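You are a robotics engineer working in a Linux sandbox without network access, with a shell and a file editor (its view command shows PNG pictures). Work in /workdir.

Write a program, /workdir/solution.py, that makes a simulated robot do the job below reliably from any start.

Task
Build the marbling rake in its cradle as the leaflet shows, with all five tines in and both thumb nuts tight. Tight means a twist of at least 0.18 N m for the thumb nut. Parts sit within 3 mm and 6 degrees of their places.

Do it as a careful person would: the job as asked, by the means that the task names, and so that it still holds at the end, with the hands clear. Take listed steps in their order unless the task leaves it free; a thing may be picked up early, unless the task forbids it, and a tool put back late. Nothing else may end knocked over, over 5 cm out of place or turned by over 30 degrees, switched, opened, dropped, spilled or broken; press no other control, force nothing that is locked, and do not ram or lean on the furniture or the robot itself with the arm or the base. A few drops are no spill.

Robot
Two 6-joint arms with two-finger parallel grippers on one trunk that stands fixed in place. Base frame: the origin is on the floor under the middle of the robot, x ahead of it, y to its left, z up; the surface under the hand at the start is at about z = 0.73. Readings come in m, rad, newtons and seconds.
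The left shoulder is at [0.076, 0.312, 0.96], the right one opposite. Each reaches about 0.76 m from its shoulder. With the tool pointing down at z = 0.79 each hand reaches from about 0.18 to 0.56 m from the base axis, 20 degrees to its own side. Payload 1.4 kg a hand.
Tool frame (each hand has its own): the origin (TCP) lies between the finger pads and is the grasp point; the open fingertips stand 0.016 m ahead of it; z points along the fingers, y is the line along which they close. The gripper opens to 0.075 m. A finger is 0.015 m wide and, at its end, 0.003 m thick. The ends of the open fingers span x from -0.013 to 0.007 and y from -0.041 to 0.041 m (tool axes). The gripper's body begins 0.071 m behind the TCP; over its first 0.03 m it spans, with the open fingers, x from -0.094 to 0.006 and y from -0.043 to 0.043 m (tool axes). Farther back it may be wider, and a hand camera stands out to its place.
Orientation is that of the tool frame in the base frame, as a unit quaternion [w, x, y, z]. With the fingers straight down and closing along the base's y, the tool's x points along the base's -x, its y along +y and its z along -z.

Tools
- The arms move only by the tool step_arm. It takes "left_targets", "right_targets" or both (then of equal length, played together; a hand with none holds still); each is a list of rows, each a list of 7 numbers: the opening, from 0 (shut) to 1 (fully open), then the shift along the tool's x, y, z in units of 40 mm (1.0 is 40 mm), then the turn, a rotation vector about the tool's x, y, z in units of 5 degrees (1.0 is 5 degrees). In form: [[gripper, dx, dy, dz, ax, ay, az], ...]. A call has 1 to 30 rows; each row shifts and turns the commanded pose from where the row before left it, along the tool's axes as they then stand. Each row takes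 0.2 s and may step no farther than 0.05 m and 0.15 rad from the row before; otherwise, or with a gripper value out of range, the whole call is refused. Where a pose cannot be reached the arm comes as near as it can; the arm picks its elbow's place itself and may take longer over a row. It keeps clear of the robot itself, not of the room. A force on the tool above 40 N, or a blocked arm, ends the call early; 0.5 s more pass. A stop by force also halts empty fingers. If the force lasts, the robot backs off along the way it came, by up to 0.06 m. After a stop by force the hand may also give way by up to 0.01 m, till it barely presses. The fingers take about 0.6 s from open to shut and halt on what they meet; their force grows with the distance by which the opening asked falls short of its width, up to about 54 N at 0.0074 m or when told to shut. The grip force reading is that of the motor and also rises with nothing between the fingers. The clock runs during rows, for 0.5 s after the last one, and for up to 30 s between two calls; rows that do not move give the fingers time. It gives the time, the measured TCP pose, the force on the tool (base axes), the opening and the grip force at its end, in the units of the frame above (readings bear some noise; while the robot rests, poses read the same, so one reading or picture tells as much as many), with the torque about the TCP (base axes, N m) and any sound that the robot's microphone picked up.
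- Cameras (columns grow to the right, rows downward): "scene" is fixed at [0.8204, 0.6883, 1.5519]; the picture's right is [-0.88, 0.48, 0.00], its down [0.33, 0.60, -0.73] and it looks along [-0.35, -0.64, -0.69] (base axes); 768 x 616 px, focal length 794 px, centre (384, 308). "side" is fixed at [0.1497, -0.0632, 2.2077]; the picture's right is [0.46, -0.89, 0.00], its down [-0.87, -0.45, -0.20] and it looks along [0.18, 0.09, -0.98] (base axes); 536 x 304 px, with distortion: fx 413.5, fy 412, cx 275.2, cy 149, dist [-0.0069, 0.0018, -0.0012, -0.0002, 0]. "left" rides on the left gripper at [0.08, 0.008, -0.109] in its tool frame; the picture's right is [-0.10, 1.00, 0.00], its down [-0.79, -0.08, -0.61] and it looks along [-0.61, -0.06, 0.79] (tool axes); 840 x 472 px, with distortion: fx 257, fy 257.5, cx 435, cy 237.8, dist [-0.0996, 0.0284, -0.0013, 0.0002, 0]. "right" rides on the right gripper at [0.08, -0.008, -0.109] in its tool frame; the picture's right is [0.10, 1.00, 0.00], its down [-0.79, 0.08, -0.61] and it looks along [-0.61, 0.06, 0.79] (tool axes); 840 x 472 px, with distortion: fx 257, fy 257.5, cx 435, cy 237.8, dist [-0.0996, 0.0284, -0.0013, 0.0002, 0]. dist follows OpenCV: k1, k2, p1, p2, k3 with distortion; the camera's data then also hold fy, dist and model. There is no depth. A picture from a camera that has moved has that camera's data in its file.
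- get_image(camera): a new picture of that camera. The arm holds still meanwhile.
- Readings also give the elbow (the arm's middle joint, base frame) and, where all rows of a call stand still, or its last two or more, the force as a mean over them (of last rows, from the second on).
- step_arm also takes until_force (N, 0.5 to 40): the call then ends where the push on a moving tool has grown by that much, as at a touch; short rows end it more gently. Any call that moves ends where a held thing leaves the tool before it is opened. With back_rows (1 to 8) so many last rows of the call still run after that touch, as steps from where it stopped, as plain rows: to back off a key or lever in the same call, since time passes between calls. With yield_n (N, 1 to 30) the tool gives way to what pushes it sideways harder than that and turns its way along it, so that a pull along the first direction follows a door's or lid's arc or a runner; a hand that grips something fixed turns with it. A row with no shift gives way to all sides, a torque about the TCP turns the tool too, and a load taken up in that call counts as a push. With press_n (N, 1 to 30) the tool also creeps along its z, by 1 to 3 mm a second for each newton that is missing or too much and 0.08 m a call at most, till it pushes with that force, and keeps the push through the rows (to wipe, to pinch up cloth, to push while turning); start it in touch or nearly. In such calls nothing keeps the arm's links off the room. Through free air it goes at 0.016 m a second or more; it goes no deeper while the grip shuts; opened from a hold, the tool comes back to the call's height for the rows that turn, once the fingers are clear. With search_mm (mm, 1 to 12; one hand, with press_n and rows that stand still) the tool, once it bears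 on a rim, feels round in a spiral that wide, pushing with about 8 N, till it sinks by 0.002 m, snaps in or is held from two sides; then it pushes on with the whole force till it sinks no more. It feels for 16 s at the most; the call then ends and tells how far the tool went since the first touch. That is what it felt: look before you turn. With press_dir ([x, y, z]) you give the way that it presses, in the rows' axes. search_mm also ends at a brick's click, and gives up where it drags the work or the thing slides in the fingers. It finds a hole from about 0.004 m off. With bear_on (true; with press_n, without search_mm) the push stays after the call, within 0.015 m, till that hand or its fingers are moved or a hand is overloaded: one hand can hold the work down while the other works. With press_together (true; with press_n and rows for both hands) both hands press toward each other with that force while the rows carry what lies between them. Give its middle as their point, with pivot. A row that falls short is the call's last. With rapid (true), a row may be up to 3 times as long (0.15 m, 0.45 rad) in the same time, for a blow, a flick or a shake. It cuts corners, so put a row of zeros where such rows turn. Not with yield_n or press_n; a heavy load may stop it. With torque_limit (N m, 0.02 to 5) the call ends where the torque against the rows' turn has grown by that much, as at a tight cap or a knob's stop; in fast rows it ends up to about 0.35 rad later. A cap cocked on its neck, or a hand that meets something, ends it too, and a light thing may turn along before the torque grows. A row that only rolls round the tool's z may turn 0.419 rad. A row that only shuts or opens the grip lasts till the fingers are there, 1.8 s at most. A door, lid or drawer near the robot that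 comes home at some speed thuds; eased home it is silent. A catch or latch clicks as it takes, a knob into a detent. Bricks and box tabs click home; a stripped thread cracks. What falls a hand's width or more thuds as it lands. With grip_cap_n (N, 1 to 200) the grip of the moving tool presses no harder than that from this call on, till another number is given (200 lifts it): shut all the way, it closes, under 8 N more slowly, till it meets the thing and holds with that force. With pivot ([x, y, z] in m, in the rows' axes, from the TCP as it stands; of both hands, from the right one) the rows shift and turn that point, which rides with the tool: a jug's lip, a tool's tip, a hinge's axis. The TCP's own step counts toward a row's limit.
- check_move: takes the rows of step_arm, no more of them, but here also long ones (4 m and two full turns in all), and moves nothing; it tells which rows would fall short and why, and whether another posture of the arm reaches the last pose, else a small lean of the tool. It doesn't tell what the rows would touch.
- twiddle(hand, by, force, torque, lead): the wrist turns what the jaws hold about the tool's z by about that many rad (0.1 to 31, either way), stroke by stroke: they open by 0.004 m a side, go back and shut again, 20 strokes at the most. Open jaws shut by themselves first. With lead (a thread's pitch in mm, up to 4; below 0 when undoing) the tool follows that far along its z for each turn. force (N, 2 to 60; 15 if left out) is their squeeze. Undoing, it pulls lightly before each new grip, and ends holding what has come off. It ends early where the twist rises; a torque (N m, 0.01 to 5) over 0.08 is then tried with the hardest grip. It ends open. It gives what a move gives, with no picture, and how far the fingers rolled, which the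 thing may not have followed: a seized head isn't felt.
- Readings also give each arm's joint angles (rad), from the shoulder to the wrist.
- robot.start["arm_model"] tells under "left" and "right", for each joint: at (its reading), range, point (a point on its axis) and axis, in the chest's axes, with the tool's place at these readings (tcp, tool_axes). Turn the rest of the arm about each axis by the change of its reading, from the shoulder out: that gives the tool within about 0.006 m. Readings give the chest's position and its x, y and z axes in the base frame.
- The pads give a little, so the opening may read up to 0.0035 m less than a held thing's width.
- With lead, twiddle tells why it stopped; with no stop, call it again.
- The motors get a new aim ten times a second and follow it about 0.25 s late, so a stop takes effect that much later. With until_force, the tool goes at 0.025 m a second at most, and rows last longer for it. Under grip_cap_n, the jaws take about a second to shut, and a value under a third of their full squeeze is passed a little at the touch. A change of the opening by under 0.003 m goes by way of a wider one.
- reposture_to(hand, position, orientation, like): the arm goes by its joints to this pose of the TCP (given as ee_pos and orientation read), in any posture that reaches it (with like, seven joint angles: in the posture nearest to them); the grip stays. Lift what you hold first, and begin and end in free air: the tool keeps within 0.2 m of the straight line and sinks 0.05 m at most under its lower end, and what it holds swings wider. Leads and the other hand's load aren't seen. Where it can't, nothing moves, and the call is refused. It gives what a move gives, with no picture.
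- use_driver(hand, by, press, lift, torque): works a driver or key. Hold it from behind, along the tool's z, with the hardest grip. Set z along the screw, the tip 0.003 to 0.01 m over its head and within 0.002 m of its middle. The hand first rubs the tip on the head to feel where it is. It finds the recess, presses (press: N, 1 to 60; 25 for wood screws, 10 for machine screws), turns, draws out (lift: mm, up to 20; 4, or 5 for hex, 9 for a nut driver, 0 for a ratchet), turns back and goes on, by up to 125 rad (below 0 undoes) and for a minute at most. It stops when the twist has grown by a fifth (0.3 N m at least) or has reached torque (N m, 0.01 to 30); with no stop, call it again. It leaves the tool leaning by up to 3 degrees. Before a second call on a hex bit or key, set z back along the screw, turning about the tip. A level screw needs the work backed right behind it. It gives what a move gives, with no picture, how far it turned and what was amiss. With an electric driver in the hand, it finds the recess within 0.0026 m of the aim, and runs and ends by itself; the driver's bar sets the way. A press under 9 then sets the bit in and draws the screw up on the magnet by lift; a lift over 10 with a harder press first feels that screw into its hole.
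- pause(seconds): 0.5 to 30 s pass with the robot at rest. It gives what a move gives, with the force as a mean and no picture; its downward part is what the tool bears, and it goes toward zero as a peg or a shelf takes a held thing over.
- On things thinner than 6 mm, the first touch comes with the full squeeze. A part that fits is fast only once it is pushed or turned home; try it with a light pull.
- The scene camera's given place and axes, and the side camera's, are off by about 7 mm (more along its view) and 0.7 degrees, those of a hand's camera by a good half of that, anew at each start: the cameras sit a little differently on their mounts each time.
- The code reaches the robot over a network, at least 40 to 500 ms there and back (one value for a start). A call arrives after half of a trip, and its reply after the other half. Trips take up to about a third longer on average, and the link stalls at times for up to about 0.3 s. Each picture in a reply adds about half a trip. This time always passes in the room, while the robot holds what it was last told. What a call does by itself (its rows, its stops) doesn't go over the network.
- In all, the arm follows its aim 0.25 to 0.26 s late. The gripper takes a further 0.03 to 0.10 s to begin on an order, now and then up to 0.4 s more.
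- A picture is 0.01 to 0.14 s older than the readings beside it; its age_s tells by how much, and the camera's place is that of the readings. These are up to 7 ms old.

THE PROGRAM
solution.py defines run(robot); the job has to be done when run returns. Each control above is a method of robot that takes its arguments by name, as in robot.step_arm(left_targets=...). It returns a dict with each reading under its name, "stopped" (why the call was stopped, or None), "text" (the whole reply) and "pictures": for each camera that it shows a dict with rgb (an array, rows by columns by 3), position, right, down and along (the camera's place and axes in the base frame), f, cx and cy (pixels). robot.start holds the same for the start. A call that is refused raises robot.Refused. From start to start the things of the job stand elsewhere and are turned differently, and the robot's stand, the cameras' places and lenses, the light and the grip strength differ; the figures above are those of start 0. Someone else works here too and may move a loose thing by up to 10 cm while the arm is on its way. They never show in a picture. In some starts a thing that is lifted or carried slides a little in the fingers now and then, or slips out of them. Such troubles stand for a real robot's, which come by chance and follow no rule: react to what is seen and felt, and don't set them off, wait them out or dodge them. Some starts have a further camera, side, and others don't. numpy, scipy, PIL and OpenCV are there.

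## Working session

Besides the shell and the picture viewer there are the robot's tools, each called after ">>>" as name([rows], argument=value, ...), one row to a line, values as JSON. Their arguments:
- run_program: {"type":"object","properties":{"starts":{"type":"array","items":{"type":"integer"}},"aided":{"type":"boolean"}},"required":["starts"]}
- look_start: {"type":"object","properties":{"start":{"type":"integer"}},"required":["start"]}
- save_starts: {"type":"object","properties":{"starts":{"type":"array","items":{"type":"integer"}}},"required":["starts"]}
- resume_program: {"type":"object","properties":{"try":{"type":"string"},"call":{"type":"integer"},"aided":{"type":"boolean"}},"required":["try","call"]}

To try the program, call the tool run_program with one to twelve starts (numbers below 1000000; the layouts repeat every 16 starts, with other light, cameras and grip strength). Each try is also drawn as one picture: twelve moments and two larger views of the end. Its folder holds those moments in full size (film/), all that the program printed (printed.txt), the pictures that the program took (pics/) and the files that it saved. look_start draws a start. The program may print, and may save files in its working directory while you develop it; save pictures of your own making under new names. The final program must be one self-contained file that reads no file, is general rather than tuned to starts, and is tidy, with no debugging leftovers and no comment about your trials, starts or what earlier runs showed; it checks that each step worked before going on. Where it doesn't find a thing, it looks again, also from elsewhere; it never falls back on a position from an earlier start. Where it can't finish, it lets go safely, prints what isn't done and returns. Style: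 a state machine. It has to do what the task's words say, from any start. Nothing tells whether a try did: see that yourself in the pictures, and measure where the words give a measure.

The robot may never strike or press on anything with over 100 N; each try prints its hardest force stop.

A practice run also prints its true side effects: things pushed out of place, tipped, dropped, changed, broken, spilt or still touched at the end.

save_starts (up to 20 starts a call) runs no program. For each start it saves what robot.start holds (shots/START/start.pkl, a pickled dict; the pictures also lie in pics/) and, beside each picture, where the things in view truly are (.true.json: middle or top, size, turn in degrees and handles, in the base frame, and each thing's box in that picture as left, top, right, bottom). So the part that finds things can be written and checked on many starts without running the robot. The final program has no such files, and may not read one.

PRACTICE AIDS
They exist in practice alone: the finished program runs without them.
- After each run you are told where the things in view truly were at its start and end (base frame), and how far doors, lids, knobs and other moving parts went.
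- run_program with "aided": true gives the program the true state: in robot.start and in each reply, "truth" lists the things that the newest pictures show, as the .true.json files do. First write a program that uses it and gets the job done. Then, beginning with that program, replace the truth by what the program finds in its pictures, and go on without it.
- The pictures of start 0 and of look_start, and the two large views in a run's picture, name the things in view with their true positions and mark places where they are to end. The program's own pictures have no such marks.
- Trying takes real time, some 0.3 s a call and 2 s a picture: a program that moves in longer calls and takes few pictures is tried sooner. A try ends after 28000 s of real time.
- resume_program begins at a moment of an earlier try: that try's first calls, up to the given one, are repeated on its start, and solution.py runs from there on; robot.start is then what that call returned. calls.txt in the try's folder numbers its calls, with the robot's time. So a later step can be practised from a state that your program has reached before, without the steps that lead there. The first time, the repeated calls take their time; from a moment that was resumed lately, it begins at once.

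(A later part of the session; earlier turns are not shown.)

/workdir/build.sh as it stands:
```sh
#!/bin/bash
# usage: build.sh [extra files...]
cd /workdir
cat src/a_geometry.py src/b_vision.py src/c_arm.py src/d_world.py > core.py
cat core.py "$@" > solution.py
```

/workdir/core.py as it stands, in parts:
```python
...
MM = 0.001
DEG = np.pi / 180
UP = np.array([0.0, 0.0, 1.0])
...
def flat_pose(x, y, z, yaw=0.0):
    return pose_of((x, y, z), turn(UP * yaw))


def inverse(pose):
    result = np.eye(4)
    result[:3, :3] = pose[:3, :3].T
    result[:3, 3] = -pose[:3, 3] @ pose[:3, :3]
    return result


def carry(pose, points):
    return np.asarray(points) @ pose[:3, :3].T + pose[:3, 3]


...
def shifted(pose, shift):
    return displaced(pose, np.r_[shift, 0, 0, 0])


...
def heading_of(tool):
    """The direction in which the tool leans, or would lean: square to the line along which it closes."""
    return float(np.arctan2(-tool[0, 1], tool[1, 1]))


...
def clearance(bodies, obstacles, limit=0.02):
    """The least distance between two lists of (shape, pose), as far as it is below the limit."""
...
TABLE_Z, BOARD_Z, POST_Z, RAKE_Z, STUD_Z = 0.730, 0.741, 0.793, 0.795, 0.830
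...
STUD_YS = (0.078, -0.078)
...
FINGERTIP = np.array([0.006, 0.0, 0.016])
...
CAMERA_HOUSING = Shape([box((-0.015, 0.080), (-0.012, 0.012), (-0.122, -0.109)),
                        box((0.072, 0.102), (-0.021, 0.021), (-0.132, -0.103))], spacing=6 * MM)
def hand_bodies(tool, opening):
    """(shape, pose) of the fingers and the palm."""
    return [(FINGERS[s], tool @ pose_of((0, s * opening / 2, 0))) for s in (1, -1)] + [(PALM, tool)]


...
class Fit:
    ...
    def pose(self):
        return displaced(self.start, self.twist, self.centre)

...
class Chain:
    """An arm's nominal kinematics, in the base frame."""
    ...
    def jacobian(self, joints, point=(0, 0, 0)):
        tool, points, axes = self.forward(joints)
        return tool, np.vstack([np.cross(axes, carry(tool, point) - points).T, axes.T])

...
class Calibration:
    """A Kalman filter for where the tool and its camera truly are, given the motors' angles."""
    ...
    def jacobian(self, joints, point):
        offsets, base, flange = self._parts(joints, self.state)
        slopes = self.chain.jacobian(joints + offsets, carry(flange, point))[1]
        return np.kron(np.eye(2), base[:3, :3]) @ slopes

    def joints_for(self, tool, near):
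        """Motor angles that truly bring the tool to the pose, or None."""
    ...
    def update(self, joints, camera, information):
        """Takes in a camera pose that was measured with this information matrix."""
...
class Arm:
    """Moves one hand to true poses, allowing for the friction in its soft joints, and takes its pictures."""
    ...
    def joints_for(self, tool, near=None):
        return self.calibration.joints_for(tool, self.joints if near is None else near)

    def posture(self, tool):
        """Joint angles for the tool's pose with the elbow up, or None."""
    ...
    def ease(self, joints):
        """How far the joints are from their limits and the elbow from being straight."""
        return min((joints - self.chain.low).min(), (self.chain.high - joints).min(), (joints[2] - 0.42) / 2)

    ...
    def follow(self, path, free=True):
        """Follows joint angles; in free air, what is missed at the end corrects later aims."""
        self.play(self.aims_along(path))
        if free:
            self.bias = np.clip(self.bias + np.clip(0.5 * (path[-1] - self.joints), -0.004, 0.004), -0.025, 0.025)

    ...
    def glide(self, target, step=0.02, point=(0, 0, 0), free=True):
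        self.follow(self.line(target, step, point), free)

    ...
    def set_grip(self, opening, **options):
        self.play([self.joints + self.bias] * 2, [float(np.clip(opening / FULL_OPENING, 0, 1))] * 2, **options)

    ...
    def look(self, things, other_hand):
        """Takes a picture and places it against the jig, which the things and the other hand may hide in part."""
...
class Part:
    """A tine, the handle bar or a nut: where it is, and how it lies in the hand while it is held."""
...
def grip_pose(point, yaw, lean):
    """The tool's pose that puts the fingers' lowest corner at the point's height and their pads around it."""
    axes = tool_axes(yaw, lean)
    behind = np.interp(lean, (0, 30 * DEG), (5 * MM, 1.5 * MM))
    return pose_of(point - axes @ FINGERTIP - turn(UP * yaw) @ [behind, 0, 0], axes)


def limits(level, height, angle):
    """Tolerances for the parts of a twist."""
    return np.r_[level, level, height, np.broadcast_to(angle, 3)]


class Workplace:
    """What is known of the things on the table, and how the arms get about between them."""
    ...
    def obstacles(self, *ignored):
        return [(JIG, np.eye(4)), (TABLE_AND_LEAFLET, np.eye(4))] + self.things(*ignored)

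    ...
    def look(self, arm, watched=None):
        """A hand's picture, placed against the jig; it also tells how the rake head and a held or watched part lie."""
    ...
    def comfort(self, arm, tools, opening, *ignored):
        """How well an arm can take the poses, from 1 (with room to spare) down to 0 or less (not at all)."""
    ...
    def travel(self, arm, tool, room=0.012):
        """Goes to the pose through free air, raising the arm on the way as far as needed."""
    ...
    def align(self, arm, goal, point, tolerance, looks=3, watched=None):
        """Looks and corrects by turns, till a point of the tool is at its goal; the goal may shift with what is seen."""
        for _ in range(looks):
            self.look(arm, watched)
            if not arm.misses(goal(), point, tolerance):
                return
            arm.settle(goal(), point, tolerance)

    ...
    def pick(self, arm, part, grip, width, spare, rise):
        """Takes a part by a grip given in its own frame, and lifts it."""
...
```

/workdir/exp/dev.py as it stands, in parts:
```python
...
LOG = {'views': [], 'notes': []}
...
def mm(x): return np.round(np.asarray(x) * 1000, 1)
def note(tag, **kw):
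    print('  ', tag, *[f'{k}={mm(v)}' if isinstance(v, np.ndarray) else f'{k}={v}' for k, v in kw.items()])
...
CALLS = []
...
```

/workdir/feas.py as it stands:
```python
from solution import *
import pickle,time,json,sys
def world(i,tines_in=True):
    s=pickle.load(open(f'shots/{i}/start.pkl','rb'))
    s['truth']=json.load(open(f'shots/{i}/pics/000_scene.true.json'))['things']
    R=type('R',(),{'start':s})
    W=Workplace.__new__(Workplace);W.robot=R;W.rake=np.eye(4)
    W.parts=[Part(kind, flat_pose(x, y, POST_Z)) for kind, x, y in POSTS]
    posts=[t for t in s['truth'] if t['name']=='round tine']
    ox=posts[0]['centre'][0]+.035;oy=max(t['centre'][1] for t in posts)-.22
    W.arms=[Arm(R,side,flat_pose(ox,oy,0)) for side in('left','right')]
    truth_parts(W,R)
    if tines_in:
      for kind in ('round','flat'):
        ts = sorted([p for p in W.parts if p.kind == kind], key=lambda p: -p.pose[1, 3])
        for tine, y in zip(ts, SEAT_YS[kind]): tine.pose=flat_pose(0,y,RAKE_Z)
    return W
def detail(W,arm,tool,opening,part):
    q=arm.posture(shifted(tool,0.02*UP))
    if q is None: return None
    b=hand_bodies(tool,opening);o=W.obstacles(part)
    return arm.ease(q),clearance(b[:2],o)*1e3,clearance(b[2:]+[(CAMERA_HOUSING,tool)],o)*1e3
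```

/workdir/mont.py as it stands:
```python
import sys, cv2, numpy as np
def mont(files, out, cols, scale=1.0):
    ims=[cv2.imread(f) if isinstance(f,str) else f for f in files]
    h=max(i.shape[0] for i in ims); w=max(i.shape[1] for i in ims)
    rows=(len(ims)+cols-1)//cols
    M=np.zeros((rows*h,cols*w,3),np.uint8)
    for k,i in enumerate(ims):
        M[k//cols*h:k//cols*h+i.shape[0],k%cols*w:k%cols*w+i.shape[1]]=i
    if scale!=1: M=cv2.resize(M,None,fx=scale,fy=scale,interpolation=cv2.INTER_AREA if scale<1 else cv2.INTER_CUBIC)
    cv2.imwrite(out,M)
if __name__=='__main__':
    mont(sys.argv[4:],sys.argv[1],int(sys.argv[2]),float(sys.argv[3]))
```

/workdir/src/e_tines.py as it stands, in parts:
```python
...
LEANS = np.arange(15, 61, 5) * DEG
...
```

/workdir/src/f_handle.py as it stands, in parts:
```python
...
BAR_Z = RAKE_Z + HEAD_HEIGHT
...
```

```bash
cd /workdir && for s in 1 2 3 4 5 10; do echo "=== $s"; sed -n '/PLAN handle/,$p' runs/010_start$s/dev.txt | cut -c1-150; grep CHECKPOINT runs/010_start$s/dev.txt; done | head -190
```

```text
=== 1
PLAN handle 1.0 left 0.064 150.0 0
71 l align c173 0.82  [-0.   0.5 -0.8] watched 0.83 [ 0.2  0.4 -0.1 -0.3  1.6  5.8]
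72 l align c175 0.80  [ 0.1  0.2 -0.6] watched 0.83 [ 0.1 -0.  -0.1 -0.4  0.6  0.3]
73 l align c177 0.80  [-0.2 -0.3  0.3] watched 0.88 [ 0.2  0.   0.1 -2.3 -3.5  3.4]
74 l align c180 0.79  [-0.1 -0.1 -0.2] watched 0.85 [ 0.1 -0.   0.1 -0.9 -2.5  2.7]
75 l pick c182 0.80  [ 0.   0.2 -0.1] watched 0.85 [-1.   0.2  0.4 -1.2 -3.2 -5.9]
76 l pick c184 0.80  [-0.2  0.1 -1.3] held 0.82  [-0.2  0.2  0.4  0.2 -1.4  3.2]
width 0.0632
77 l fit_handle c186 0.85  [ 0.  -0.5  1.7] held 0.82  [-0.6  0.2  0.6 -2.1  0.  -2.7]
78 l align c188 0.87  [-0.2  0.   0.2] held 0.83  [ 0.   0.1  0.2  0.4  6.6 -0.3]
79 l align c190 0.85  [-0.2 -0.3 -0.5] held 0.78  [0.  0.  0.  0.8 4.4 0.4]
80 l align c195 0.87  [ 0.2  0.5 -0.1] held 0.77  [0.  0.  0.  0.8 1.5 0.6]
81 l align c198 0.86  [ 0.1 -0.3 -0.2] held 0.80  [-0.   0.1  0.   0.9  0.7  0.4]
   before holes=[-0.2  0.1  2.1 -0.4  0.1  2.1]
82 l fit_handle c200 0.86  [-0.2  0.2  0. ] held 0.80  [ 0.1 -0.  -0.   0.1 -3.3  1. ]
   landed holes=[ 0.8 -0.3 -5.6  0.9 -0.3 -5.2]
83 l fit_handle c202 0.88  [ 0.1 -0.2  0.5] held 0.84  [-0.2 -0.1 -0.  -1.9 -3.2 -1.1]
   deeper holes=[  1.   -0.6 -12.3   1.   -0.6 -12.2]
84 l fit_handle c204 0.85  [-0.2 -0.1  0.5] held 0.80  [ 0.1  0.   0.   0.5  1.7 -0.5]
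   home holes=[  0.7  -0.7 -21.3   0.5  -0.7 -21.4]
85 l fit_handle c207 0.87  [ 0.3  0.3 -1.5] watched 0.81 [-0.2 -0.1 -0.  -0.  -1.   1.1]
   left holes=[  0.3  -0.8 -21.3   0.4  -0.8 -21.4]
CHECKPOINT handle 209
CHECKPOINT tines 169
CHECKPOINT handle 209
=== 2
PLAN handle 0.5794286726433114 right 0.064 140.0 3.141592653589793
66 r align c172 0.93  [ 0.1  0.4 -0.4] watched 0.80 [ 0.5 -0.2 -0.1  0.9  0.7  3.2]
67 r align c174 0.89  [-0.3  0.2 -0.5] watched 0.81 [ 0.1  0.2 -0.1  0.2 -0.4  0.6]
68 r align c176 0.99 UNPLACED [ 0.1 -0.1  0.2] watched 0.95 [ -1.2  -0.3   0.4  -7.7   7.7 -15.2]
69 r pick c178 1.00 UNPLACED [ 0. -0.  0.] watched 0.94 [ 1.6 -0.2  0.4  4.  12.2  6.5]
70 r pick c180 0.74  [ 0.1 -0.4 -1.2] held 0.73  [ 0.3  0.  -0.1 -4.9 -1.1 -2.5]
width 0.0632
71 r fit_handle c182 0.83  [-0.3  0.1  0.5] held 0.82  [ 0.1 -0.  -0.2 -0.9  4.5  0.5]
72 r align c184 0.85  [-0.   0.1 -0.1] held 0.80  [ 0.   0.  -0.   0.1  0.5  0.1]
73 r align c186 0.82  [-0.  -0.  -0.1] held 0.80  [ 0.  -0.  -0.   0.  -0.1 -0.1]
74 r align c188 0.83  [-0.  -0.   0.1] held 0.81  [-0.   0.   0.  -0.  -0.5  0. ]
   before holes=[-0.5 -0.5  3.1 -0.7 -0.5  3.4]
75 r fit_handle c190 0.74  [-0.2 -0.1  0.5] held 0.81  [ 0.  -0.1  0.  -0.4 -0.1 -0.3]
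   landed holes=[ 1.6  0.7  0.   1.6  0.7 -0.2]
76 r fit_handle c192 0.86  [-0.1  0.1 -1.1] held 0.81  [ 0.   0.  -0.   0.2  0.4  0.2]
77 r align c194 0.86  [-0.1  0.1  0.1] held 0.82  [ 0.  -0.  -0.  -0.3  0.4 -0.1]
   before holes=[-0.1  0.2  3.8  0.1  0.2  3.9]
78 r fit_handle c196 0.86  [-0.   0.6  0.7] held 0.79  [-0.   0.   0.   0.6 -0.5  0.1]
   landed holes=[ 0.2  0.4 -5.3  0.1  0.4 -5.3]
79 r fit_handle c198 0.85  [ 0.1 -0.5  0.1] held 0.78  [-0.  -0.   0.   0.4 -0.3  0.1]
   deeper holes=[ -0.2   0.1 -10.8  -0.2   0.1 -11.3]
80 r fit_handle c200 0.81  [-0.1  0.6  0.3] held 0.79  [ 0.   0.  -0.1 -0.1 -0.1 -0. ]
   home holes=[  0.7   0.7 -20.7   0.6   0.7 -20.9]
81 r fit_handle c203 0.87  [ 0.4 -0.4 -0.9] watched 0.77 [ 0.4 -0.  -0.4 -0.6 14.1 -0.3]
   left holes=[  1.1   0.6 -21.1   1.    0.6 -21.3]
CHECKPOINT handle 205
CHECKPOINT tines 169
CHECKPOINT handle 205
=== 3
PLAN handle 0.6416689963092969 left 0.014 125.00000000000001 3.141592653589793
65 l align c165 0.66  [-0.5 -0.8 -0.4] watched 0.41 [0. 0. 0. 0. 0. 0.]
66 l align c167 0.72  [ 0.4 -0.   1. ] watched 0.22 [0. 0. 0. 0. 0. 0.]
67 l align c169 0.71  [-0.  -0.1 -0.3] watched 0.32 [0. 0. 0. 0. 0. 0.]
68 l pick c171 0.70  [ 0.1 -0.3  0.2] watched 0.45 [0. 0. 0. 0. 0. 0.]
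69 l pick c173 0.69  [-0.9  0.8 -1.5] held 0.63 SLID [ -9.6   0.8  -4.2  -9.6 -76.7   5.1]
width 0.0152
70 l fit_handle c175 0.95  [ 1.3 -1.2  0.6] held 0.62  [ 0.  -0.1 -0.2  1.4 -1.7  1. ]
71 l align c177 0.98  [ 0.3 -0.3  0.2] held 0.65  [ 0.   0.1 -0.2  0.4  0.4 -1. ]
72 l align c179 0.98  [ 0.1  0.2 -0.3] held 0.60  [ 0.2 -0.  -0.2  1.2  1.8  0.9]
   before holes=[ 0.2  0.5  4.4 -0.1  0.5  3.6]
73 l fit_handle c181 0.99  [ 0.1  0.4 -0.2] held 0.66  [-0.1 -0.1  0.2 -2.7 -1.6  1.2]
   landed holes=[ 2.1 -1.3  0.   2.1 -1.3  1.6]
74 l fit_handle c183 1.00  [-0.3 -0.1 -0.5] held 0.67  [-0.1 -0.   0.   0.8 -0.6 -1. ]
75 l align c185 0.99  [ 0.4 -0.   1.1] held 0.65  [ 0.   0.   0.  -0.5  0.3  0.3]
76 l align c190 0.94  [-0.3 -0.2 -1.2] held 0.61  [ 0.2  0.  -0.2  3.5  2.1 -0.3]
77 l align c195 0.94  [0.3 0.  0.1] held 0.67  [-0.1 -0.   0.1 -1.7 -0.7 -1.4]
78 l align c199 0.95  [-0.  -0.2  0.3] held 0.69  [ 0.1 -0.2 -0.1  1.2  0.6  4.4]
   before holes=[-0.4  0.5  4.9 -1.   0.5  4.4]
79 l fit_handle c205 0.88  [-0.4  0.2 -0.6] held 0.66  [-0.3  0.1  0.2 -5.4 -2.5 -0.6]
   landed holes=[-0.9 -0.9 -5.6 -0.7 -0.9 -4.8]
80 l fit_handle c207 0.77  [ 0.4 -0.1  1. ] held 0.64  [-0.4  0.1  0.3 -3.  -2.7  0.7]
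   deeper holes=[ -0.    0.5 -11.7  -0.3   0.5 -11.2]
81 l fit_handle c209 0.77  [0.2 0.2 0.3] held 0.65  [-0.3 -0.   0.3 -2.2 -2.4 -0.2]
   home holes=[  0.1  -0.9 -20.4   0.4  -0.9 -19.1]
82 l fit_handle c212 0.94  [-0.  -0.1 -0.8] watched 0.75 [ 1.4  6.4  1.2 12.4 -2.2 -8.7]
   left holes=[  2.2   5.4 -18.3   1.1   5.4 -18.9]
CHECKPOINT handle 214
CHECKPOINT tines 161
CHECKPOINT handle 214
=== 4
PLAN handle 0.9650934149601134 right 0.064 145.0 3.141592653589793
66 r align c156 0.99  [ 0.1  0.3 -1. ] watched 0.79 [ 0.5 -0.1 -0.2  0.7 -0.7  1.7]
67 r align c158 0.99  [ 0.2  0.5 -0. ] watched 0.85 [ 0.2  0.2 -0.   0.6 -4.1  0.7]
68 r align c161 0.98  [-0.   0.5 -0.3] watched 0.84 [-0.   0.1 -0.  -0.4 -2.1 -0.4]
69 r pick c163 0.99  [0.1 0.1 0.1] watched 0.78 [ 0.1 -0.2 -0.1  1.5 -2.1  2.3]
70 r pick c165 0.98  [-0.6 -0.4 -1.2] held 0.74  [-0.2  0.2 -0.1  2.7 11.9  1.9]
width 0.0634
71 r fit_handle c167 0.89  [-0.  -0.5  1.6] held 0.80  [ 0.1  0.1 -0.1  1.4  8.7  0.9]
72 r align c169 0.92  [-0.2 -0.2 -0.7] held 0.80  [ 0.1  0.  -0.   0.6  3.8  0.5]
73 r align c171 0.92  [ 0.3 -0.   0.4] held 0.78  [-0.   0.   0.  -0.2 -0.2 -0.4]
   before holes=[-0.1 -0.2  3.9 -0.2 -0.2  4.2]
74 r fit_handle c173 0.90  [-0.3 -0.  -0.5] held 0.79  [-0.  -0.  -0.   0.1  0.8  0.1]
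   landed holes=[ 0.4  0.5 -3.1  0.7  0.5 -3.1]
75 r fit_handle c175 0.89  [0.1 0.1 0.8] held 0.72  [ 0.   0.1  0.  -0.  -0.1 -0. ]
   deeper holes=[ -0.4  -0.2 -14.7  -0.2  -0.2 -14.3]
76 r fit_handle c177 0.88  [ 0.  -0.1  0.2] held 0.77  [-0.  -0.   0.   0.4  0.3  0.5]
   home holes=[  0.7   0.6 -20.7   0.6   0.6 -21.1]
77 r fit_handle c180 0.89  [-0.2 -0.2 -1.6] watched 0.80 [ 0.   0.  -0.2 -2.3 11.9 -0.7]
   left holes=[  0.8   0.6 -21.1   0.7   0.6 -21.1]
CHECKPOINT handle 182
CHECKPOINT tines 153
CHECKPOINT handle 182
=== 5
PLAN handle 1.0 right 0.064 150.0 0
67 r align c168 0.76  [-1.2 -0.2 -2.4] watched 0.88 [ 0.3 -0.2  0.3  0.1  2.  -6.6]
68 r align c170 0.95  [-0.2 -0.1 -0.7] watched 0.86 [ 0.1 -0.2 -0.3  1.  -1.2  1. ]
69 r align c172 0.99  [0.3 0.3 0.4] watched 0.87 [ 0.   0.1 -0.1 -0.  -0.4  0.7]
70 r align c175 0.99  [-0.5  0.2 -1.1] watched 0.87 [-0.1 -0.1  0.1 -0.6  3.3 -0.4]
71 r pick c180 0.99  [ 0.3 -0.3  0.4] watched 0.89 [-0.3 -0.1  0.1  0.7  4.9  2.7]
72 r pick c182 0.98  [-0.3 -0.1 -1.2] held 0.87  [-0.1  0.   0.1 -0.1  1.2 -0.1]
width 0.0634
73 r fit_handle c184 0.92  [0.7 0.3 2.9] held 0.82  [-0.1  0.1  0.3  0.8 -7.1  0.8]
74 r align c186 0.92  [ 0.1  0.2 -0. ] held 0.82  [-0.1  0.   0.   0.2 -4.9 -0.6]
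75 r align c191 0.91  [-1.1 -0.4 -1.8] held 0.81  [ 0.   0.  -0.   0.4  2.1  1. ]
76 r align c194 0.92  [1.  0.6 1.3] held 0.84  [-0.1  0.  -0.   0.5 -6.2 -0.7]
77 r align c198 0.91  [ 0.3 -0.5  0.2] held 0.81  [ 0.   0.  -0.   0.1 -0.2  0.1]
   before holes=[ 0.4 -0.5  3.8  0.2 -0.5  4.3]
78 r fit_handle c200 0.90  [0.1 0.3 0.3] held 0.85  [ 0.1  0.  -0.   0.1  3.5  0.9]
   landed holes=[-0.4  0.3 -6.7 -0.4  0.3 -6.3]
79 r fit_handle c202 0.90  [-0.1  0.   0.4] held 0.82  [-0.  -0.   0.  -0.7  1.6 -0.9]
   deeper holes=[ -0.5   0.2 -13.2  -0.1   0.2 -12.9]
80 r fit_handle c204 0.89  [-0.3  0.8 -0.2] held 0.83  [-0.   0.   0.   0.2  0.3  0.8]
   home holes=[  1.2   0.8 -21.2   0.9   0.8 -21.4]
81 r fit_handle c207 0.94  [ 0.2 -1.  -1. ] watched 0.79 [-0.1 -0.   0.  -1.   1.4  0.9]
   left holes=[  1.    0.8 -21.2   0.7   0.8 -21.2]
CHECKPOINT handle 209
CHECKPOINT tines 165
CHECKPOINT handle 209
=== 10
PLAN handle 1.0 right 0.014 150.0 0
69 r align c173 0.81  [0.6 0.8 0.6] watched 0.58 [ 1.6 -1.1  0.7  8.5 -0.  -3.2]
70 r align c175 0.82  [-0.1 -0.1 -0.3] watched 0.58 [-0.  -0.   0.6  4.2 -2.9  1. ]
71 r align c177 0.80  [-0.1 -0.   0.4] watched 0.57 [-1.1  1.6  2.4  4.8  3.7 14.2]
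72 r align c179 0.81  [ 0.2 -0.  -0.3] watched 0.64 [-1.3  1.   2.2 12.3 -6.   6.2]
73 r pick c182 0.81  [-0.  -0.7 -0.1] watched 0.65 [-1.1 -0.8  0.1  2.9 -0.1 35.5]
74 r pick c184 0.81  [-0.1  0.4 -0.8] held 0.59  [-0.1  0.1  0.3 -0.8 -3.5  1.6]
width 0.0152
75 r fit_handle c187 0.99  [-0.7 -1.2  0.7] held 0.83 SLID [  -4.8   -0.3   -0.4   26.1 -107.4   11.2]
76 r align c189 1.00  [ 0.3  0.4 -0.4] held 0.81  [ 0.1 -0.1  0.1  3.3  3.2 -0.1]
77 r align c191 1.00  [-0.5  0.1 -0.8] held 0.75  [ 0.1 -0.1  0.1  1.7  2.3  0.2]
78 r align c196 1.00  [0.1 0.1 0.2] held 0.82  [0.1 0.  0.1 0.3 1.3 0.1]
79 r align c199 0.99  [0.2 0.1 0.3] held 0.81  [ 0.1  0.   0.1 -0.3  0.5 -0.2]
   before holes=[-0.3  0.   3.7 -0.2  0.   3.9]
80 r fit_handle c201 0.99  [ 0.3 -0.1  1.1] held 0.82  [ 0.   0.  -0.  -0.2  2.6 -0.1]
   landed holes=[2.5 1.4 0.8 2.5 1.4 0.1]
81 r fit_handle c203 1.00  [-0.2 -0.5 -1.8] held 0.83  [ 0.1  0.  -0.  -1.3  1.5  0.1]
82 r align c205 0.99  [0.3 0.3 1. ] held 0.83  [ 0.  -0.  -0.  -0.7  0.4  0.5]
83 r align c208 1.00  [-0.5  0.1 -0.9] held 0.81  [-0.  -0.1 -0.   3.2 -1.1  0.1]
84 r align c212 1.00  [0.2 0.3 0.4] held 0.81  [ 0.   0.1  0.1 -1.8  0.2  0.4]
85 r align c214 1.00  [-0.   0.1 -0. ] held 0.82  [-0.   0.  -0.  -0.3  0.4  0.1]
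   before holes=[0.6 0.3 2.7 0.3 0.3 2.7]
86 r fit_handle c216 1.00  [-0.1  0.   0.8] held 0.83  [-0.   0.  -0.  -0.8  0.1 -0.1]
   landed holes=[ 2.3  1.4  0.7  2.5  1.4 -0.1]
87 r fit_handle c218 0.99  [-0.  -0.4 -1. ] held 0.84  [ 0.   0.   0.1 -1.3 -0.3  0.4]
88 r align c220 1.00  [ 0.1 -0.1 -0. ] held 0.83  [-0.  -0.   0.   0.1 -0.5  0.1]
89 r align c223 1.00  [0.1 0.4 0.3] held 0.84  [-0.  -0.  -0.   0.8 -0.7 -0. ]
   before holes=[ 0.1 -0.1  2.3 -0.3 -0.1  2.2]
90 r fit_handle c225 1.00  [-0.  -0.1  0.7] held 0.81  [ 0.  -0.1 -0.   1.5  0.5  0.3]
   landed holes=[ 0.7  0.  -1.5  0.6  0.  -1.7]
91 r fit_handle c227 0.99  [0.1 0.2 0.3] held 0.88  [-0.  -0.  -0.  -0.2  0.2  0.4]
   deeper holes=[ 0.9  0.2 -8.6  0.7  0.2 -8.8]
92 r fit_handle c229 0.95  [0.  0.1 0. ] held 0.88  [ 0.1 -0.1 -0.   0.6  0.6  1.5]
   home holes=[  0.7   1.  -20.2   0.7   1.  -20.7]
93 r fit_handle c232 0.91  [-0.2 -0.1 -1.4] watched 0.78 [-0.1 -0.1  0.  -7.  -4.8  4. ]
   left holes=[  0.1   1.1 -20.7   1.    1.1 -20.1]
CHECKPOINT handle 234
CHECKPOINT tines 170
CHECKPOINT handle 234
```

View /workdir/runs/010_start1/film.png

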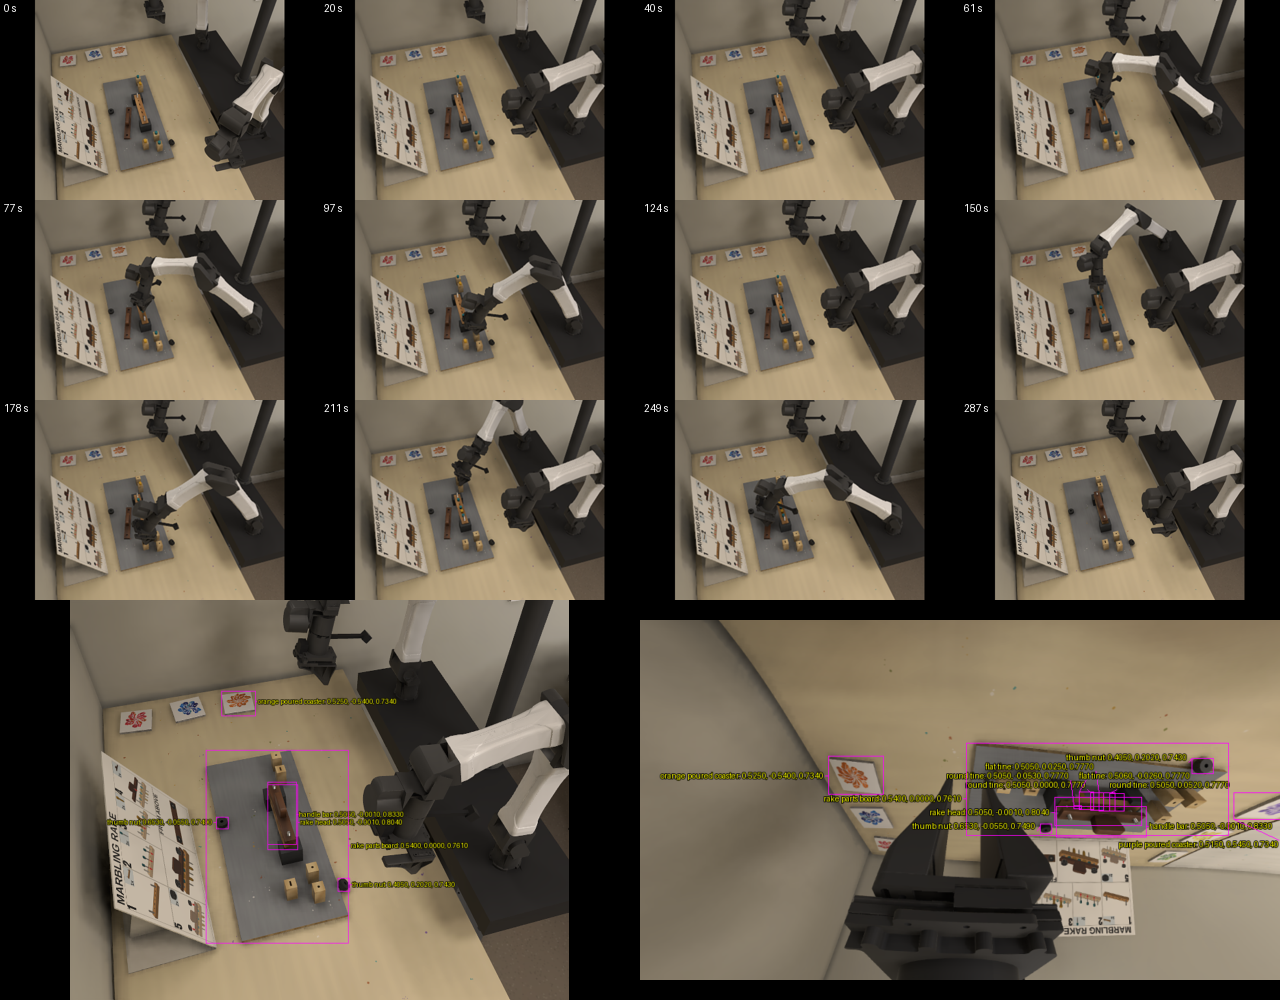

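```bash
cd /workdir && cat > t4.py <<'E'
from feas import *
seen=set()
for i in range(16):
    W=world(i)
    key=tuple(np.round(W.arms[0].calibration.base[:2,3],3))
    if key in seen: continue
    seen.add(key)
    h=[p for p in W.parts if p.kind=='handle'][0]; h.pose=flat_pose(0,0,BAR_Z)
    print('layout',i,key)
    for y in STUD_YS:
        for arm in W.arms:
            out=[]
            for lean in (10,15,20,25,30,35,40,45,50,55):
                ok=[]
                for yaw in range(-180,181,5):
                    tool=grip_pose(np.array([0,y,.826]),yaw*DEG,lean*DEG)
                    t2=shifted(tool,0.015*UP)
                    q=arm.posture(t2)
                    if q is None or arm.ease(q)<0.08: continue
                    b=hand_bodies(tool,0.04);o=W.obstacles()
                    if clearance(b[:2],o)<0.003 or clearance(b[2:]+[(CAMERA_HOUSING,tool)],o)<0.01: continue
                    ok.append(yaw)
                if ok:
                    runs=np.split(ok,np.flatnonzero(np.diff(ok)>5)+1); r=max(runs,key=len)
                    out.append(f'{lean}:[{r[0]},{r[-1]}]')
            print('  ',y,arm.side[0],*out)
E
time python t4.py
```

```text
layout 0 (np.float64(-0.555), np.float64(0.0))
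   0.078 l 20:[-60,15] 25:[-80,30] 30:[-85,40] 35:[-90,45] 40:[-95,40] 45:[-95,25] 50:[-95,25] 55:[-95,25]
   0.078 r 40:[5,40] 45:[-5,25] 50:[-10,25] 55:[-15,25]
   -0.078 l 40:[-40,-5] 45:[-25,5] 50:[-25,10] 55:[-25,15]
   -0.078 r 20:[-15,60] 25:[-30,80] 30:[-40,85] 35:[-45,90] 40:[-40,90] 45:[-25,90] 50:[-25,90] 55:[-25,90]
layout 1 (np.float64(-0.505), np.float64(0.0))
   0.078 l 10:[-140,85] 15:[-130,75] 20:[-120,70] 25:[-115,65] 30:[-115,60] 35:[-115,60] 40:[-110,40] 45:[-110,25] 50:[-110,25] 55:[-105,25]
   0.078 r 30:[10,70] 35:[-5,85] 40:[-10,40] 45:[-15,25] 50:[-20,25] 55:[-20,25]
   -0.078 l 30:[-70,-10] 35:[-85,5] 40:[-40,10] 45:[-25,15] 50:[-25,20] 55:[-25,20]
   -0.078 r 10:[-85,90] 15:[-75,90] 20:[-70,90] 25:[-65,90] 30:[-60,90] 35:[-60,90] 40:[-40,90] 45:[-25,90] 50:[-25,90] 55:[-25,90]
layout 2 (np.float64(-0.505), np.float64(0.05))
   0.078 l 15:[-80,20] 20:[-100,35] 25:[-105,45] 30:[-110,45] 35:[-110,45] 40:[-110,40] 45:[-110,25] 50:[-110,25] 55:[-110,25]
   0.078 r 20:[35,40] 25:[-10,80] 30:[-20,90] 35:[-25,90] 40:[-30,40] 45:[-30,25] 50:[-30,25] 55:[-35,25]
   -0.078 l 35:[-60,-30] 40:[-80,-50] 45:[-25,0] 50:[-25,5] 55:[-25,10]
   -0.078 r 10:[-90,90] 15:[-90,90] 20:[-85,90] 25:[-80,90] 30:[-75,90] 35:[-70,90] 40:[-40,90] 45:[-25,90] 50:[-25,90] 55:[-25,90]
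layout 4 (np.float64(-0.505), np.float64(-0.05))
   0.078 l 10:[-135,90] 15:[-130,90] 20:[-130,85] 25:[-120,80] 30:[-115,75] 35:[-115,70] 40:[-110,40] 45:[-110,25] 50:[-105,25] 55:[-105,25]
   0.078 r 35:[30,60] 40:[10,40] 45:[0,25] 50:[-5,25] 55:[-10,25]
   -0.078 l 20:[-40,-35] 25:[-80,10] 30:[-95,20] 35:[-100,25] 40:[-40,30] 45:[-25,30] 50:[-25,35] 55:[-25,35]
   -0.078 r 15:[-20,80] 20:[-35,90] 25:[-45,90] 30:[-45,90] 35:[-45,90] 40:[-40,90] 45:[-25,90] 50:[-25,90] 55:[-25,90]
layout 5 (np.float64(-0.505), np.float64(0.15))
   0.078 l 30:[-75,-5] 35:[-85,5] 40:[-95,15] 45:[-100,20] 50:[-100,20] 55:[-105,25]
   0.078 r 10:[-85,90] 15:[-70,90] 20:[-65,90] 25:[-60,90] 30:[-60,90] 35:[-60,90] 40:[-55,40] 45:[-55,25] 50:[-55,25] 55:[-55,25]
   -0.078 l
   -0.078 r 10:[-90,90] 15:[-90,90] 20:[-90,90] 25:[-90,90] 30:[-90,90] 35:[-90,90] 40:[-40,90] 45:[-25,90] 50:[-25,90] 55:[-25,95]
layout 7 (np.float64(-0.505), np.float64(0.1))
   0.078 l 20:[-55,-15] 25:[-85,15] 30:[-95,25] 35:[-100,30] 40:[-105,30] 45:[-105,25] 50:[-105,25] 55:[-105,25]
   0.078 r 15:[-5,70] 20:[-35,90] 25:[-40,90] 30:[-40,90] 35:[-45,90] 40:[-45,40] 45:[-45,25] 50:[-45,25] 55:[-45,25]
   -0.078 l 45:[-70,-55] 50:[-25,-15] 55:[-25,-5]
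   -0.078 r 10:[-90,90] 15:[-90,90] 20:[-90,90] 25:[-90,90] 30:[-85,90] 35:[-80,90] 40:[-40,90] 45:[-25,90] 50:[-25,90] 55:[-25,90]
layout 8 (np.float64(-0.555), np.float64(-0.05))
   0.078 l 15:[-60,20] 20:[-85,45] 25:[-90,55] 30:[-95,55] 35:[-95,55] 40:[-95,40] 45:[-95,25] 50:[-95,25] 55:[-95,25]
   0.078 r 45:[20,25] 50:[10,25] 55:[0,25]
   -0.078 l 30:[-50,-15] 35:[-70,5] 40:[-40,15] 45:[-25,20] 50:[-25,25] 55:[-25,25]
   -0.078 r 25:[0,60] 30:[-20,75] 35:[-25,85] 40:[-30,90] 45:[-25,90] 50:[-25,90] 55:[-25,90]
real	0m48.896s
user	0m48.869s
sys	0m0.120s
```

```bash
cd /workdir && head -c 1500 an3.txt; echo; for f in an3.py an4.py an5.py; do echo "#### $f"; head -30 $f; done; ls runs/ runs/00[345]*; tail -5 runs/010_start1/calls.txt
```

```text
1 left a 0.48 [  0.9    0.21 538.  ] [ 5.75 10.01  2.92] [ 0.52  2.05 -3.63] 0.56 
1 left p0 0.57 [  0.91   0.25 468.  ] [ 7.25 10.83  1.49] [ 1.61  1.69 -3.66] 0.53 
1 left p1 0.63 [  0.84   0.26 829.  ] [3.26 8.63 0.27] [ 2.04  2.43 -3.57] 0.54 
1 left p2 0.67 [  0.87   0.24 602.  ] [ 3.91  7.8  -2.04] [ 3.01  2.12 -2.89] 0.53 
1 left p3 0.76 [  0.91   0.16 145.  ] [ 6.32 11.16 -2.81] [ 3.44  1.7  -2.18] 0.27 
1 left p4 0.45 [  0.87   0.2  319.  ] [11.24  6.33 -2.59] [ 2.41  0.92 -2.76] 0.41 
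1 left p5 0.59 [  0.87   0.25 631.  ] [ 2.19 12.58 -2.53] [ 3.73  2.19 -3.02] 0.42 
1 left p6 0.54 [  0.84   0.28 571.  ] [ 4.69 13.83 -3.22] [ 4.3   1.71 -2.64] 0.43 
1 left p7 0.50 [  0.85   0.24 605.  ] [ 9.81 12.02 -1.11] [ 3.32  1.   -3.18] 0.42 
1 left p8 0.64 [  0.89   0.25 248.  ] [11.41  7.39  2.85] [ 1.89  1.75 -3.74] 0.42 
1 left p9 0.60 [  0.92   0.2  327.  ] [-4.15  6.54 -1.93] [ 2.14  2.07 -3.71] 0.41 
1 left p10 0.60 [  0.89   0.27 377.  ] [12.13 -1.11 -0.42] [ 1.11  1.03 -3.44] 0.41 
1 left p11 0.61 [  0.91   0.27 554.  ] [ 6.62 14.98 -2.02] [ 4.25  1.06 -3.13] 0.40 
1 right a 0.57 [  0.9    0.24 669.  ] [ 7.47 10.85 -1.19] [-2.83  1.47 -4.82] 0.41 
1 right p0 0.53 [  0.88   0.26 583.  ] [ 8.49  9.84 -4.54] [-3.28  0.32 -4.71] 0.41 
1 right p1 0.51 [  0.85   0.28 701.  ] [ 8.16 13.02 -2.57] [-1.3   1.49 -5.09] 0.43 
1 right p2 0.44 [  0.88   0.2  350.  ] [ 5.4  15.02 -2.13] [ 0.84  2.29 -4.92] 0.44 
1 right p3 0.33 [  0.27   0.43 284.  ] [-21.9  -32.04  42.77] [ 1.22 13
#### an3.py
import vis0
from vis0 import *
import time,sys
np.set_printoptions(suppress=True,linewidth=200,precision=2)
V=pickle.load(open('views.pkl','rb'))
for v in V:
    v.img=cv2.GaussianBlur(np.sqrt(v.rgb.astype(np.float32)/255),(0,0),0.6)
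    v.c=v.c0.copy();v.R=v.R0.copy();t=time.time()
    s=cem(v,G,0.008,0.055)
    f=fit(v,G,(4,3,2,2,1.5));v.q=f;print(v.st,v.side,v.tag,'%.2f'%s,np.array(f),(v.c-v.c0)*1000,np.degrees(lg(v.R@v.R0.T)),'%.2f'%(time.time()-t),'BAD' if f[0]<0.72 else '')
    del v.img
pickle.dump(V,open('views.pkl','wb'))
#### an4.py
import vis0
from vis0 import *
np.set_printoptions(suppress=True,linewidth=200,precision=2)
V=pickle.load(open('views.pkl','rb'))
G.update(pw=0.013,pwy=0.013,sr=0.003)
V=[v for v in V if v.tag!='a']
for v in V: v.img=cv2.GaussianBlur(np.sqrt(v.rgb.astype(np.float32)/255),(0,0),0.6)
keys=[k for k in G if k not in ('p2','bz','px')]
for it in range(4):
    H=np.zeros((len(keys)+4,)*2);b=np.zeros(len(keys)+4);qs=[]
    for v in V:
        q=fit(v,G,(3,2,1.5,1.5));qs.append(q)
        if q[0]<0.5: continue
        P,n,tgt,w,r,L,_,ok=v.dbg
        P=edges(G,v.c)[0][ok]
        f=lambda P,c=None,R=None:(v.proj(P,c,R)*n).sum(1)-tgt
        r=f(P)
        Jp=np.array([(f(P,v.c+d[:3],v.R@rv(d[3:]))-r)/1e-5 for d in np.eye(6)*1e-5]).T
        Jg=np.array([(f(edges({**G,k:G[k]+1e-5},v.c)[0][ok])-r)/1e-2 for k in keys]).T
        uv=v.proj(P)
        Jg=np.c_[Jg,n,(n*(uv-v.pp)).sum(1)/v.f[0],(n*(uv-v.pp)).sum(1)*(((uv-v.pp)/v.f)**2).sum(1)/100]
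        A=np.linalg.solve(Jp.T@(Jp*w[:,None]),Jp.T@(Jg*w[:,None]));Jr=Jg-Jp@A
        H+=Jr.T@(Jr*w[:,None]);b+=Jr.T@(w*r)
    d=-np.linalg.solve(H+np.eye(len(b))*1e-3,b);print('intr',d[-4:])
    d=-np.linalg.solve(H[:-4,:-4]+np.eye(len(keys))*1e-3,b[:-4])
    for k,x in zip(keys,d): G[k]+=x/1000
    print(np.mean(qs,0),{k:round(G[k]*1000,2) for k in keys})
pickle.dump(G,open('G.pkl','wb'))
#### an5.py
from vis0 import *
from mont import mont
V=pickle.load(open('views.pkl','rb'))
ims=[]
for v in V:
    if v.tag=='a': print(v.st,v.side,v.f,v.pp,v.k)
    if (v.st,v.side,v.tag) in [(1,'right','p1'),(1,'right','p6'),(7,'left','p6')]: ims.append(draw(v)[:520])
mont(ims,'v/a.png',1,0.85)
runs/:
002_start2
003_start0
004_start1
004_start3
004_start7
004_start9
005_start0
006_start0
006_start9
007_start0
007_start1
007_start12
007_start9
008_start9
009_start0
009_start1
009_start10
009_start4
009_start5
009_start9
010_start1
010_start10
010_start2
010_start3
010_start4
010_start5

runs/003_start0:
calls.txt
film
film.png
log.pkl
pics
printed.txt
solution.py

runs/004_start1:
calls.txt
film
film.png
log.pkl
pics
printed.txt
solution.py

runs/004_start3:
calls.txt
film
film.png
log.pkl
pics
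printed.txt
solution.py

runs/004_start7:
calls.txt
film
film.png
log.pkl
pics
printed.txt
solution.py

runs/004_start9:
calls.txt
film
film.png
log.pkl
pics
printed.txt
solution.py

runs/005_start0:
calls.txt
film
film.png
log.pkl
pics
printed.txt
solution.py
205 279.7 s step_arm
206 281.4 s step_arm
207 281.6 s get_image
208 285.7 s step_arm
209 287.0 s step_arm
```

```bash
cd /workdir && cat > exp/resume.py <<'E'

import base64, zlib
def restore(robot):
    best = None
    for name, blob in CHECKPOINTS.items():
        d = pickle.loads(zlib.decompress(base64.b64decode(blob)))
        miss = sum(abs(np.array(a['reply'][a['side'] + '_joint angles']) - robot.start[a['side'] + '_joint angles']).sum() for a in d['arms'])
        if best is None or miss < best[0]: best = (miss, name, d)
    miss, name, d = best
    print('restored', name, miss)
    W = Workplace.__new__(Workplace)
    W.robot, W.rake, W.arms, W.fixed_views = robot, d['rake'], [], []
    W.parts = [Part(k, p) for k, p in d['parts']]
    for a, c, k in zip(d['arms'], d['chains'], d['cals']):
        arm = Arm.__new__(Arm); arm.__dict__.update(a); arm.robot = robot; arm.held = None
        arm.chain = Chain.__new__(Chain); arm.chain.__dict__.update(c)
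        arm.calibration = Calibration.__new__(Calibration); arm.calibration.__dict__.update(k); arm.calibration.chain = arm.chain
        W.arms.append(arm)
    CALLS.extend(['x'] * d['calls'])
    return W
def checkpoint(W, name):
    r = W.robot
    W.robot = None
    for a in W.arms: a.robot = None; a.reply = {k: v for k, v in a.reply.items() if k not in ('pictures', 'truth', 'text')}
    d = dict(arms=[{k: v for k, v in a.__dict__.items() if k not in ('chain', 'calibration', 'held')} for a in W.arms],
             chains=[a.chain.__dict__ for a in W.arms], cals=[{k: v for k, v in a.calibration.__dict__.items() if k != 'chain'} for a in W.arms],
             parts=[(p.kind, p.pose) for p in W.parts], rake=W.rake, calls=len(CALLS))
    pickle.dump(d, open(name + '.pkl', 'wb'))
    print('CHECKPOINT', name, len(CALLS))
    W.robot = r
    for a in W.arms: a.robot = r
LOG['takes'] = []
_play = Arm.play
def _play2(self, aims, grips=None, **options):
    _play(self, aims, grips, **options)
    r = self.reply; s = self.side
    LOG['takes'].append(dict(side=s, call=len(CALLS), aim=self.aim.copy(), joints=self.joints.copy(), raw=np.array(r[s + '_joint angles'])[Chain.MOVING], bias=self.bias.copy(),
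        force=np.array(r[s + '_ft_force']), torque=np.array(r[s + '_torque']), width=self.opening, grasp=r[s + '_grasp_force'], J=self.chain.jacobian(self.joints)[1], time=r['time_s']))
Arm.play = _play2
def truth_of(robot, name):
    return [(t['centre'], t['yaw'], t['tilt']) for t in getattr(robot, 'truth', []) if t['name'] == name]
E
cat > embed.py <<'E'
import sys,base64,zlib
d={p:base64.b64encode(zlib.compress(open(p,'rb').read())).decode() for p in sys.argv[1:]}
open('exp/ckpt.py','w').write('\nCHECKPOINTS = '+repr(d)+'\n')
E
cat > exp/e11.py <<'E'

def plan_nut(place, nuts):
    plans = []
    for nut, arm, lean in itertools.product(nuts, place.arms, LEANS):
        takes = [(place.comfort(arm, [t, shifted(t, 0.04 * UP)], 0.045, nut) - 0.05 * abs(yaw), yaw) for yaw in np.arange(-90, 91, 15) * DEG
                 for t in [grip_pose(nut.pose[:3, 3] + 7 * MM * UP, yaw, lean)]]
        take, yaw = max(takes)
        if take <= 0: continue
        for y in STUD_YS:
            yaws = np.arange(-90, 91, 10) * DEG
            ok = [place.comfort(arm, [t, shifted(t, 0.012 * UP)], 0.04, nut) > 0.4 for w in yaws for t in [grip_pose(np.array([0, y, 0.826]), w, lean)]]
            runs = [list(g) for k, g in itertools.groupby(range(len(ok)), lambda i: ok[i]) if k]
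            if runs:
                r = max(runs, key=len)
                plans.append((min(take, (len(r) - 1) / 10) - 0.4 * abs(lean - 25 * DEG), nut, arm, lean, yaw, y, yaws[r[0]], yaws[r[-1]]))
    return max(plans, key=lambda p: p[0])
def report(robot, W, arm, y, tag):
    r = arm.reply; s = arm.side
    near = [t for t in truth_of(robot, 'thumb nut') if t[0][2] > 0.8]
    print('  ', tag, 'corner', mm(carry(inverse(W.rake) @ arm.tool, FINGERTIP) - (0, y, 0)), 'yaw %.1f' % (heading_of(arm.tool) / DEG), 'w', mm(arm.opening), 'g', r[s + '_grasp_force'], 'F', r[s + '_ft_force'], 'T', r[s + '_torque'], 'lag', mm(arm.aim - arm.joints - arm.bias), near, truth_of(robot, 'rake head'))
def main(robot):
    W = restore(robot)
    score, nut, arm, lean, yaw, y, lo, hi = plan_nut(W, [p for p in W.parts if p.kind == 'nut'])
    print('PLAN', score, nut.pose[:3, 3], arm.side, lean / DEG, yaw / DEG, y, lo / DEG, hi / DEG)
    mid = (lo + hi) / 2; lo, hi = max(lo, mid - 50 * DEG), min(hi, mid + 50 * DEG)
    W.pick(arm, nut, inverse(nut.pose) @ grip_pose(nut.pose[:3, 3] + 7 * MM * UP, yaw, lean), 0.029, 0.016, 0.04)
    print('width', arm.opening)
    def goal(height, heading):
        spin = heading - heading_of(inverse(nut.in_hand))
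        return W.rake @ flat_pose(0, y, STUD_Z + height, spin) @ inverse(nut.in_hand)
    def where(): return nut.pose[:3, 3] - carry(W.rake, (0, y, STUD_Z))
    point = nut.in_hand[:3, 3]
    W.travel(arm, goal(0.016, hi)); W.look(arm)
    arm.glide(goal(4.5 * MM, hi), 0.006, point)
    W.align(arm, lambda: goal(3 * MM, hi), point, limits(0.6 * MM, 1.5 * MM, 0.025), 4)
    note('before', at=where())
    arm.glide(goal(-5 * MM, hi), 0.003, point, free=False); W.look(arm); note('landed', at=where()); report(robot, W, arm, y, 'landed')
    arm.glide(goal(-9 * MM, hi), 0.003, point, free=False); W.look(arm); note('pressed', at=where()); report(robot, W, arm, y, 'pressed')
    def arc(a, b, height):
        path, near = [], arm.joints
        for w in np.linspace(a, b, int(abs(b - a) / 0.13) + 2)[1:]:
            near = arm.joints_for(goal(height, w), near); path.append(near)
        return path
    for k in range(6):
        z = where()[2]
        arm.follow(arc(hi, lo, z - 4 * MM), False); W.look(arm); note('turned', at=where()); report(robot, W, arm, y, 'turned')
        z = where()[2]
        in_hand = nut.in_hand
        arm.set_grip(0.038); arm.held = None
        arm.follow(arc(lo, hi, z), True); W.look(arm, nut); note('back', at=where()); report(robot, W, arm, y, 'back')
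        arm.set_grip(0); arm.held = nut; W.look(arm); report(robot, W, arm, y, 'shut')
E
python embed.py runs/010_start{1,2,3,4,5,10}/handle.pkl && ./build.sh src/e_tines.py src/f_handle.py exp/dev.py exp/resume.py exp/ckpt.py exp/e11.py && python -c "import solution"
```

```text
(no output)
```

>>> resume_program(try="010_start4", call=182, aided=true)

```text
start 4: the program ran to its end; ended at 325 s after 66 calls; force stops 0; side effects: rk nut1 is still touched; picture: runs/011_start4/film.png
truly, at the start (base frame, m): round tine middle [0.47, 0.27, 0.775], turned -90.0 degrees; round tine middle [0.47, 0.215, 0.775], turned -90.0 degrees; round tine middle [0.47, -0.17, 0.775], turned -90.0 degrees; flat tine middle [0.53, 0.245, 0.775], turned -90.0 degrees; flat tine middle [0.47, -0.115, 0.775], turned -90.0 degrees; handle bar middle [0.597, -0.215, 0.765], turned -84.0 degrees; thumb nut middle [0.468, 0.35, 0.738], turned -46.0 degrees; thumb nut middle [0.445, 0.173, 0.749], turned 41.0 degrees; orange poured coaster middle [0.525, -0.49, 0.734], turned -93.0 degrees; purple poured coaster middle [0.515, 0.595, 0.734], turned -86.0 degrees
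truly, at the end (base frame, m): round tine middle [0.505, 0.103, 0.777], turned 1.0 degrees; round tine middle [0.505, 0.051, 0.777], turned -90.0 degrees; round tine middle [0.505, -0.001, 0.777], turned -15.0 degrees; flat tine middle [0.505, 0.076, 0.777], turned -90.0 degrees; flat tine middle [0.505, 0.025, 0.777], turned -90.0 degrees; handle bar middle [0.506, 0.05, 0.833], turned -90.0 degrees; thumb nut middle [0.468, 0.35, 0.738], turned -46.0 degrees; thumb nut middle [0.506, 0.128, 0.833], turned -166.0 degrees; rake head middle [0.506, 0.05, 0.804], turned -90.0 degrees; rake parts board middle [0.54, 0.05, 0.761], turned -90.0 degrees; rake leaflet middle [0.815, -0.072, 0.863], turned -87.0 degrees; orange poured coaster middle [0.525, -0.49, 0.734], turned -93.0 degrees
```

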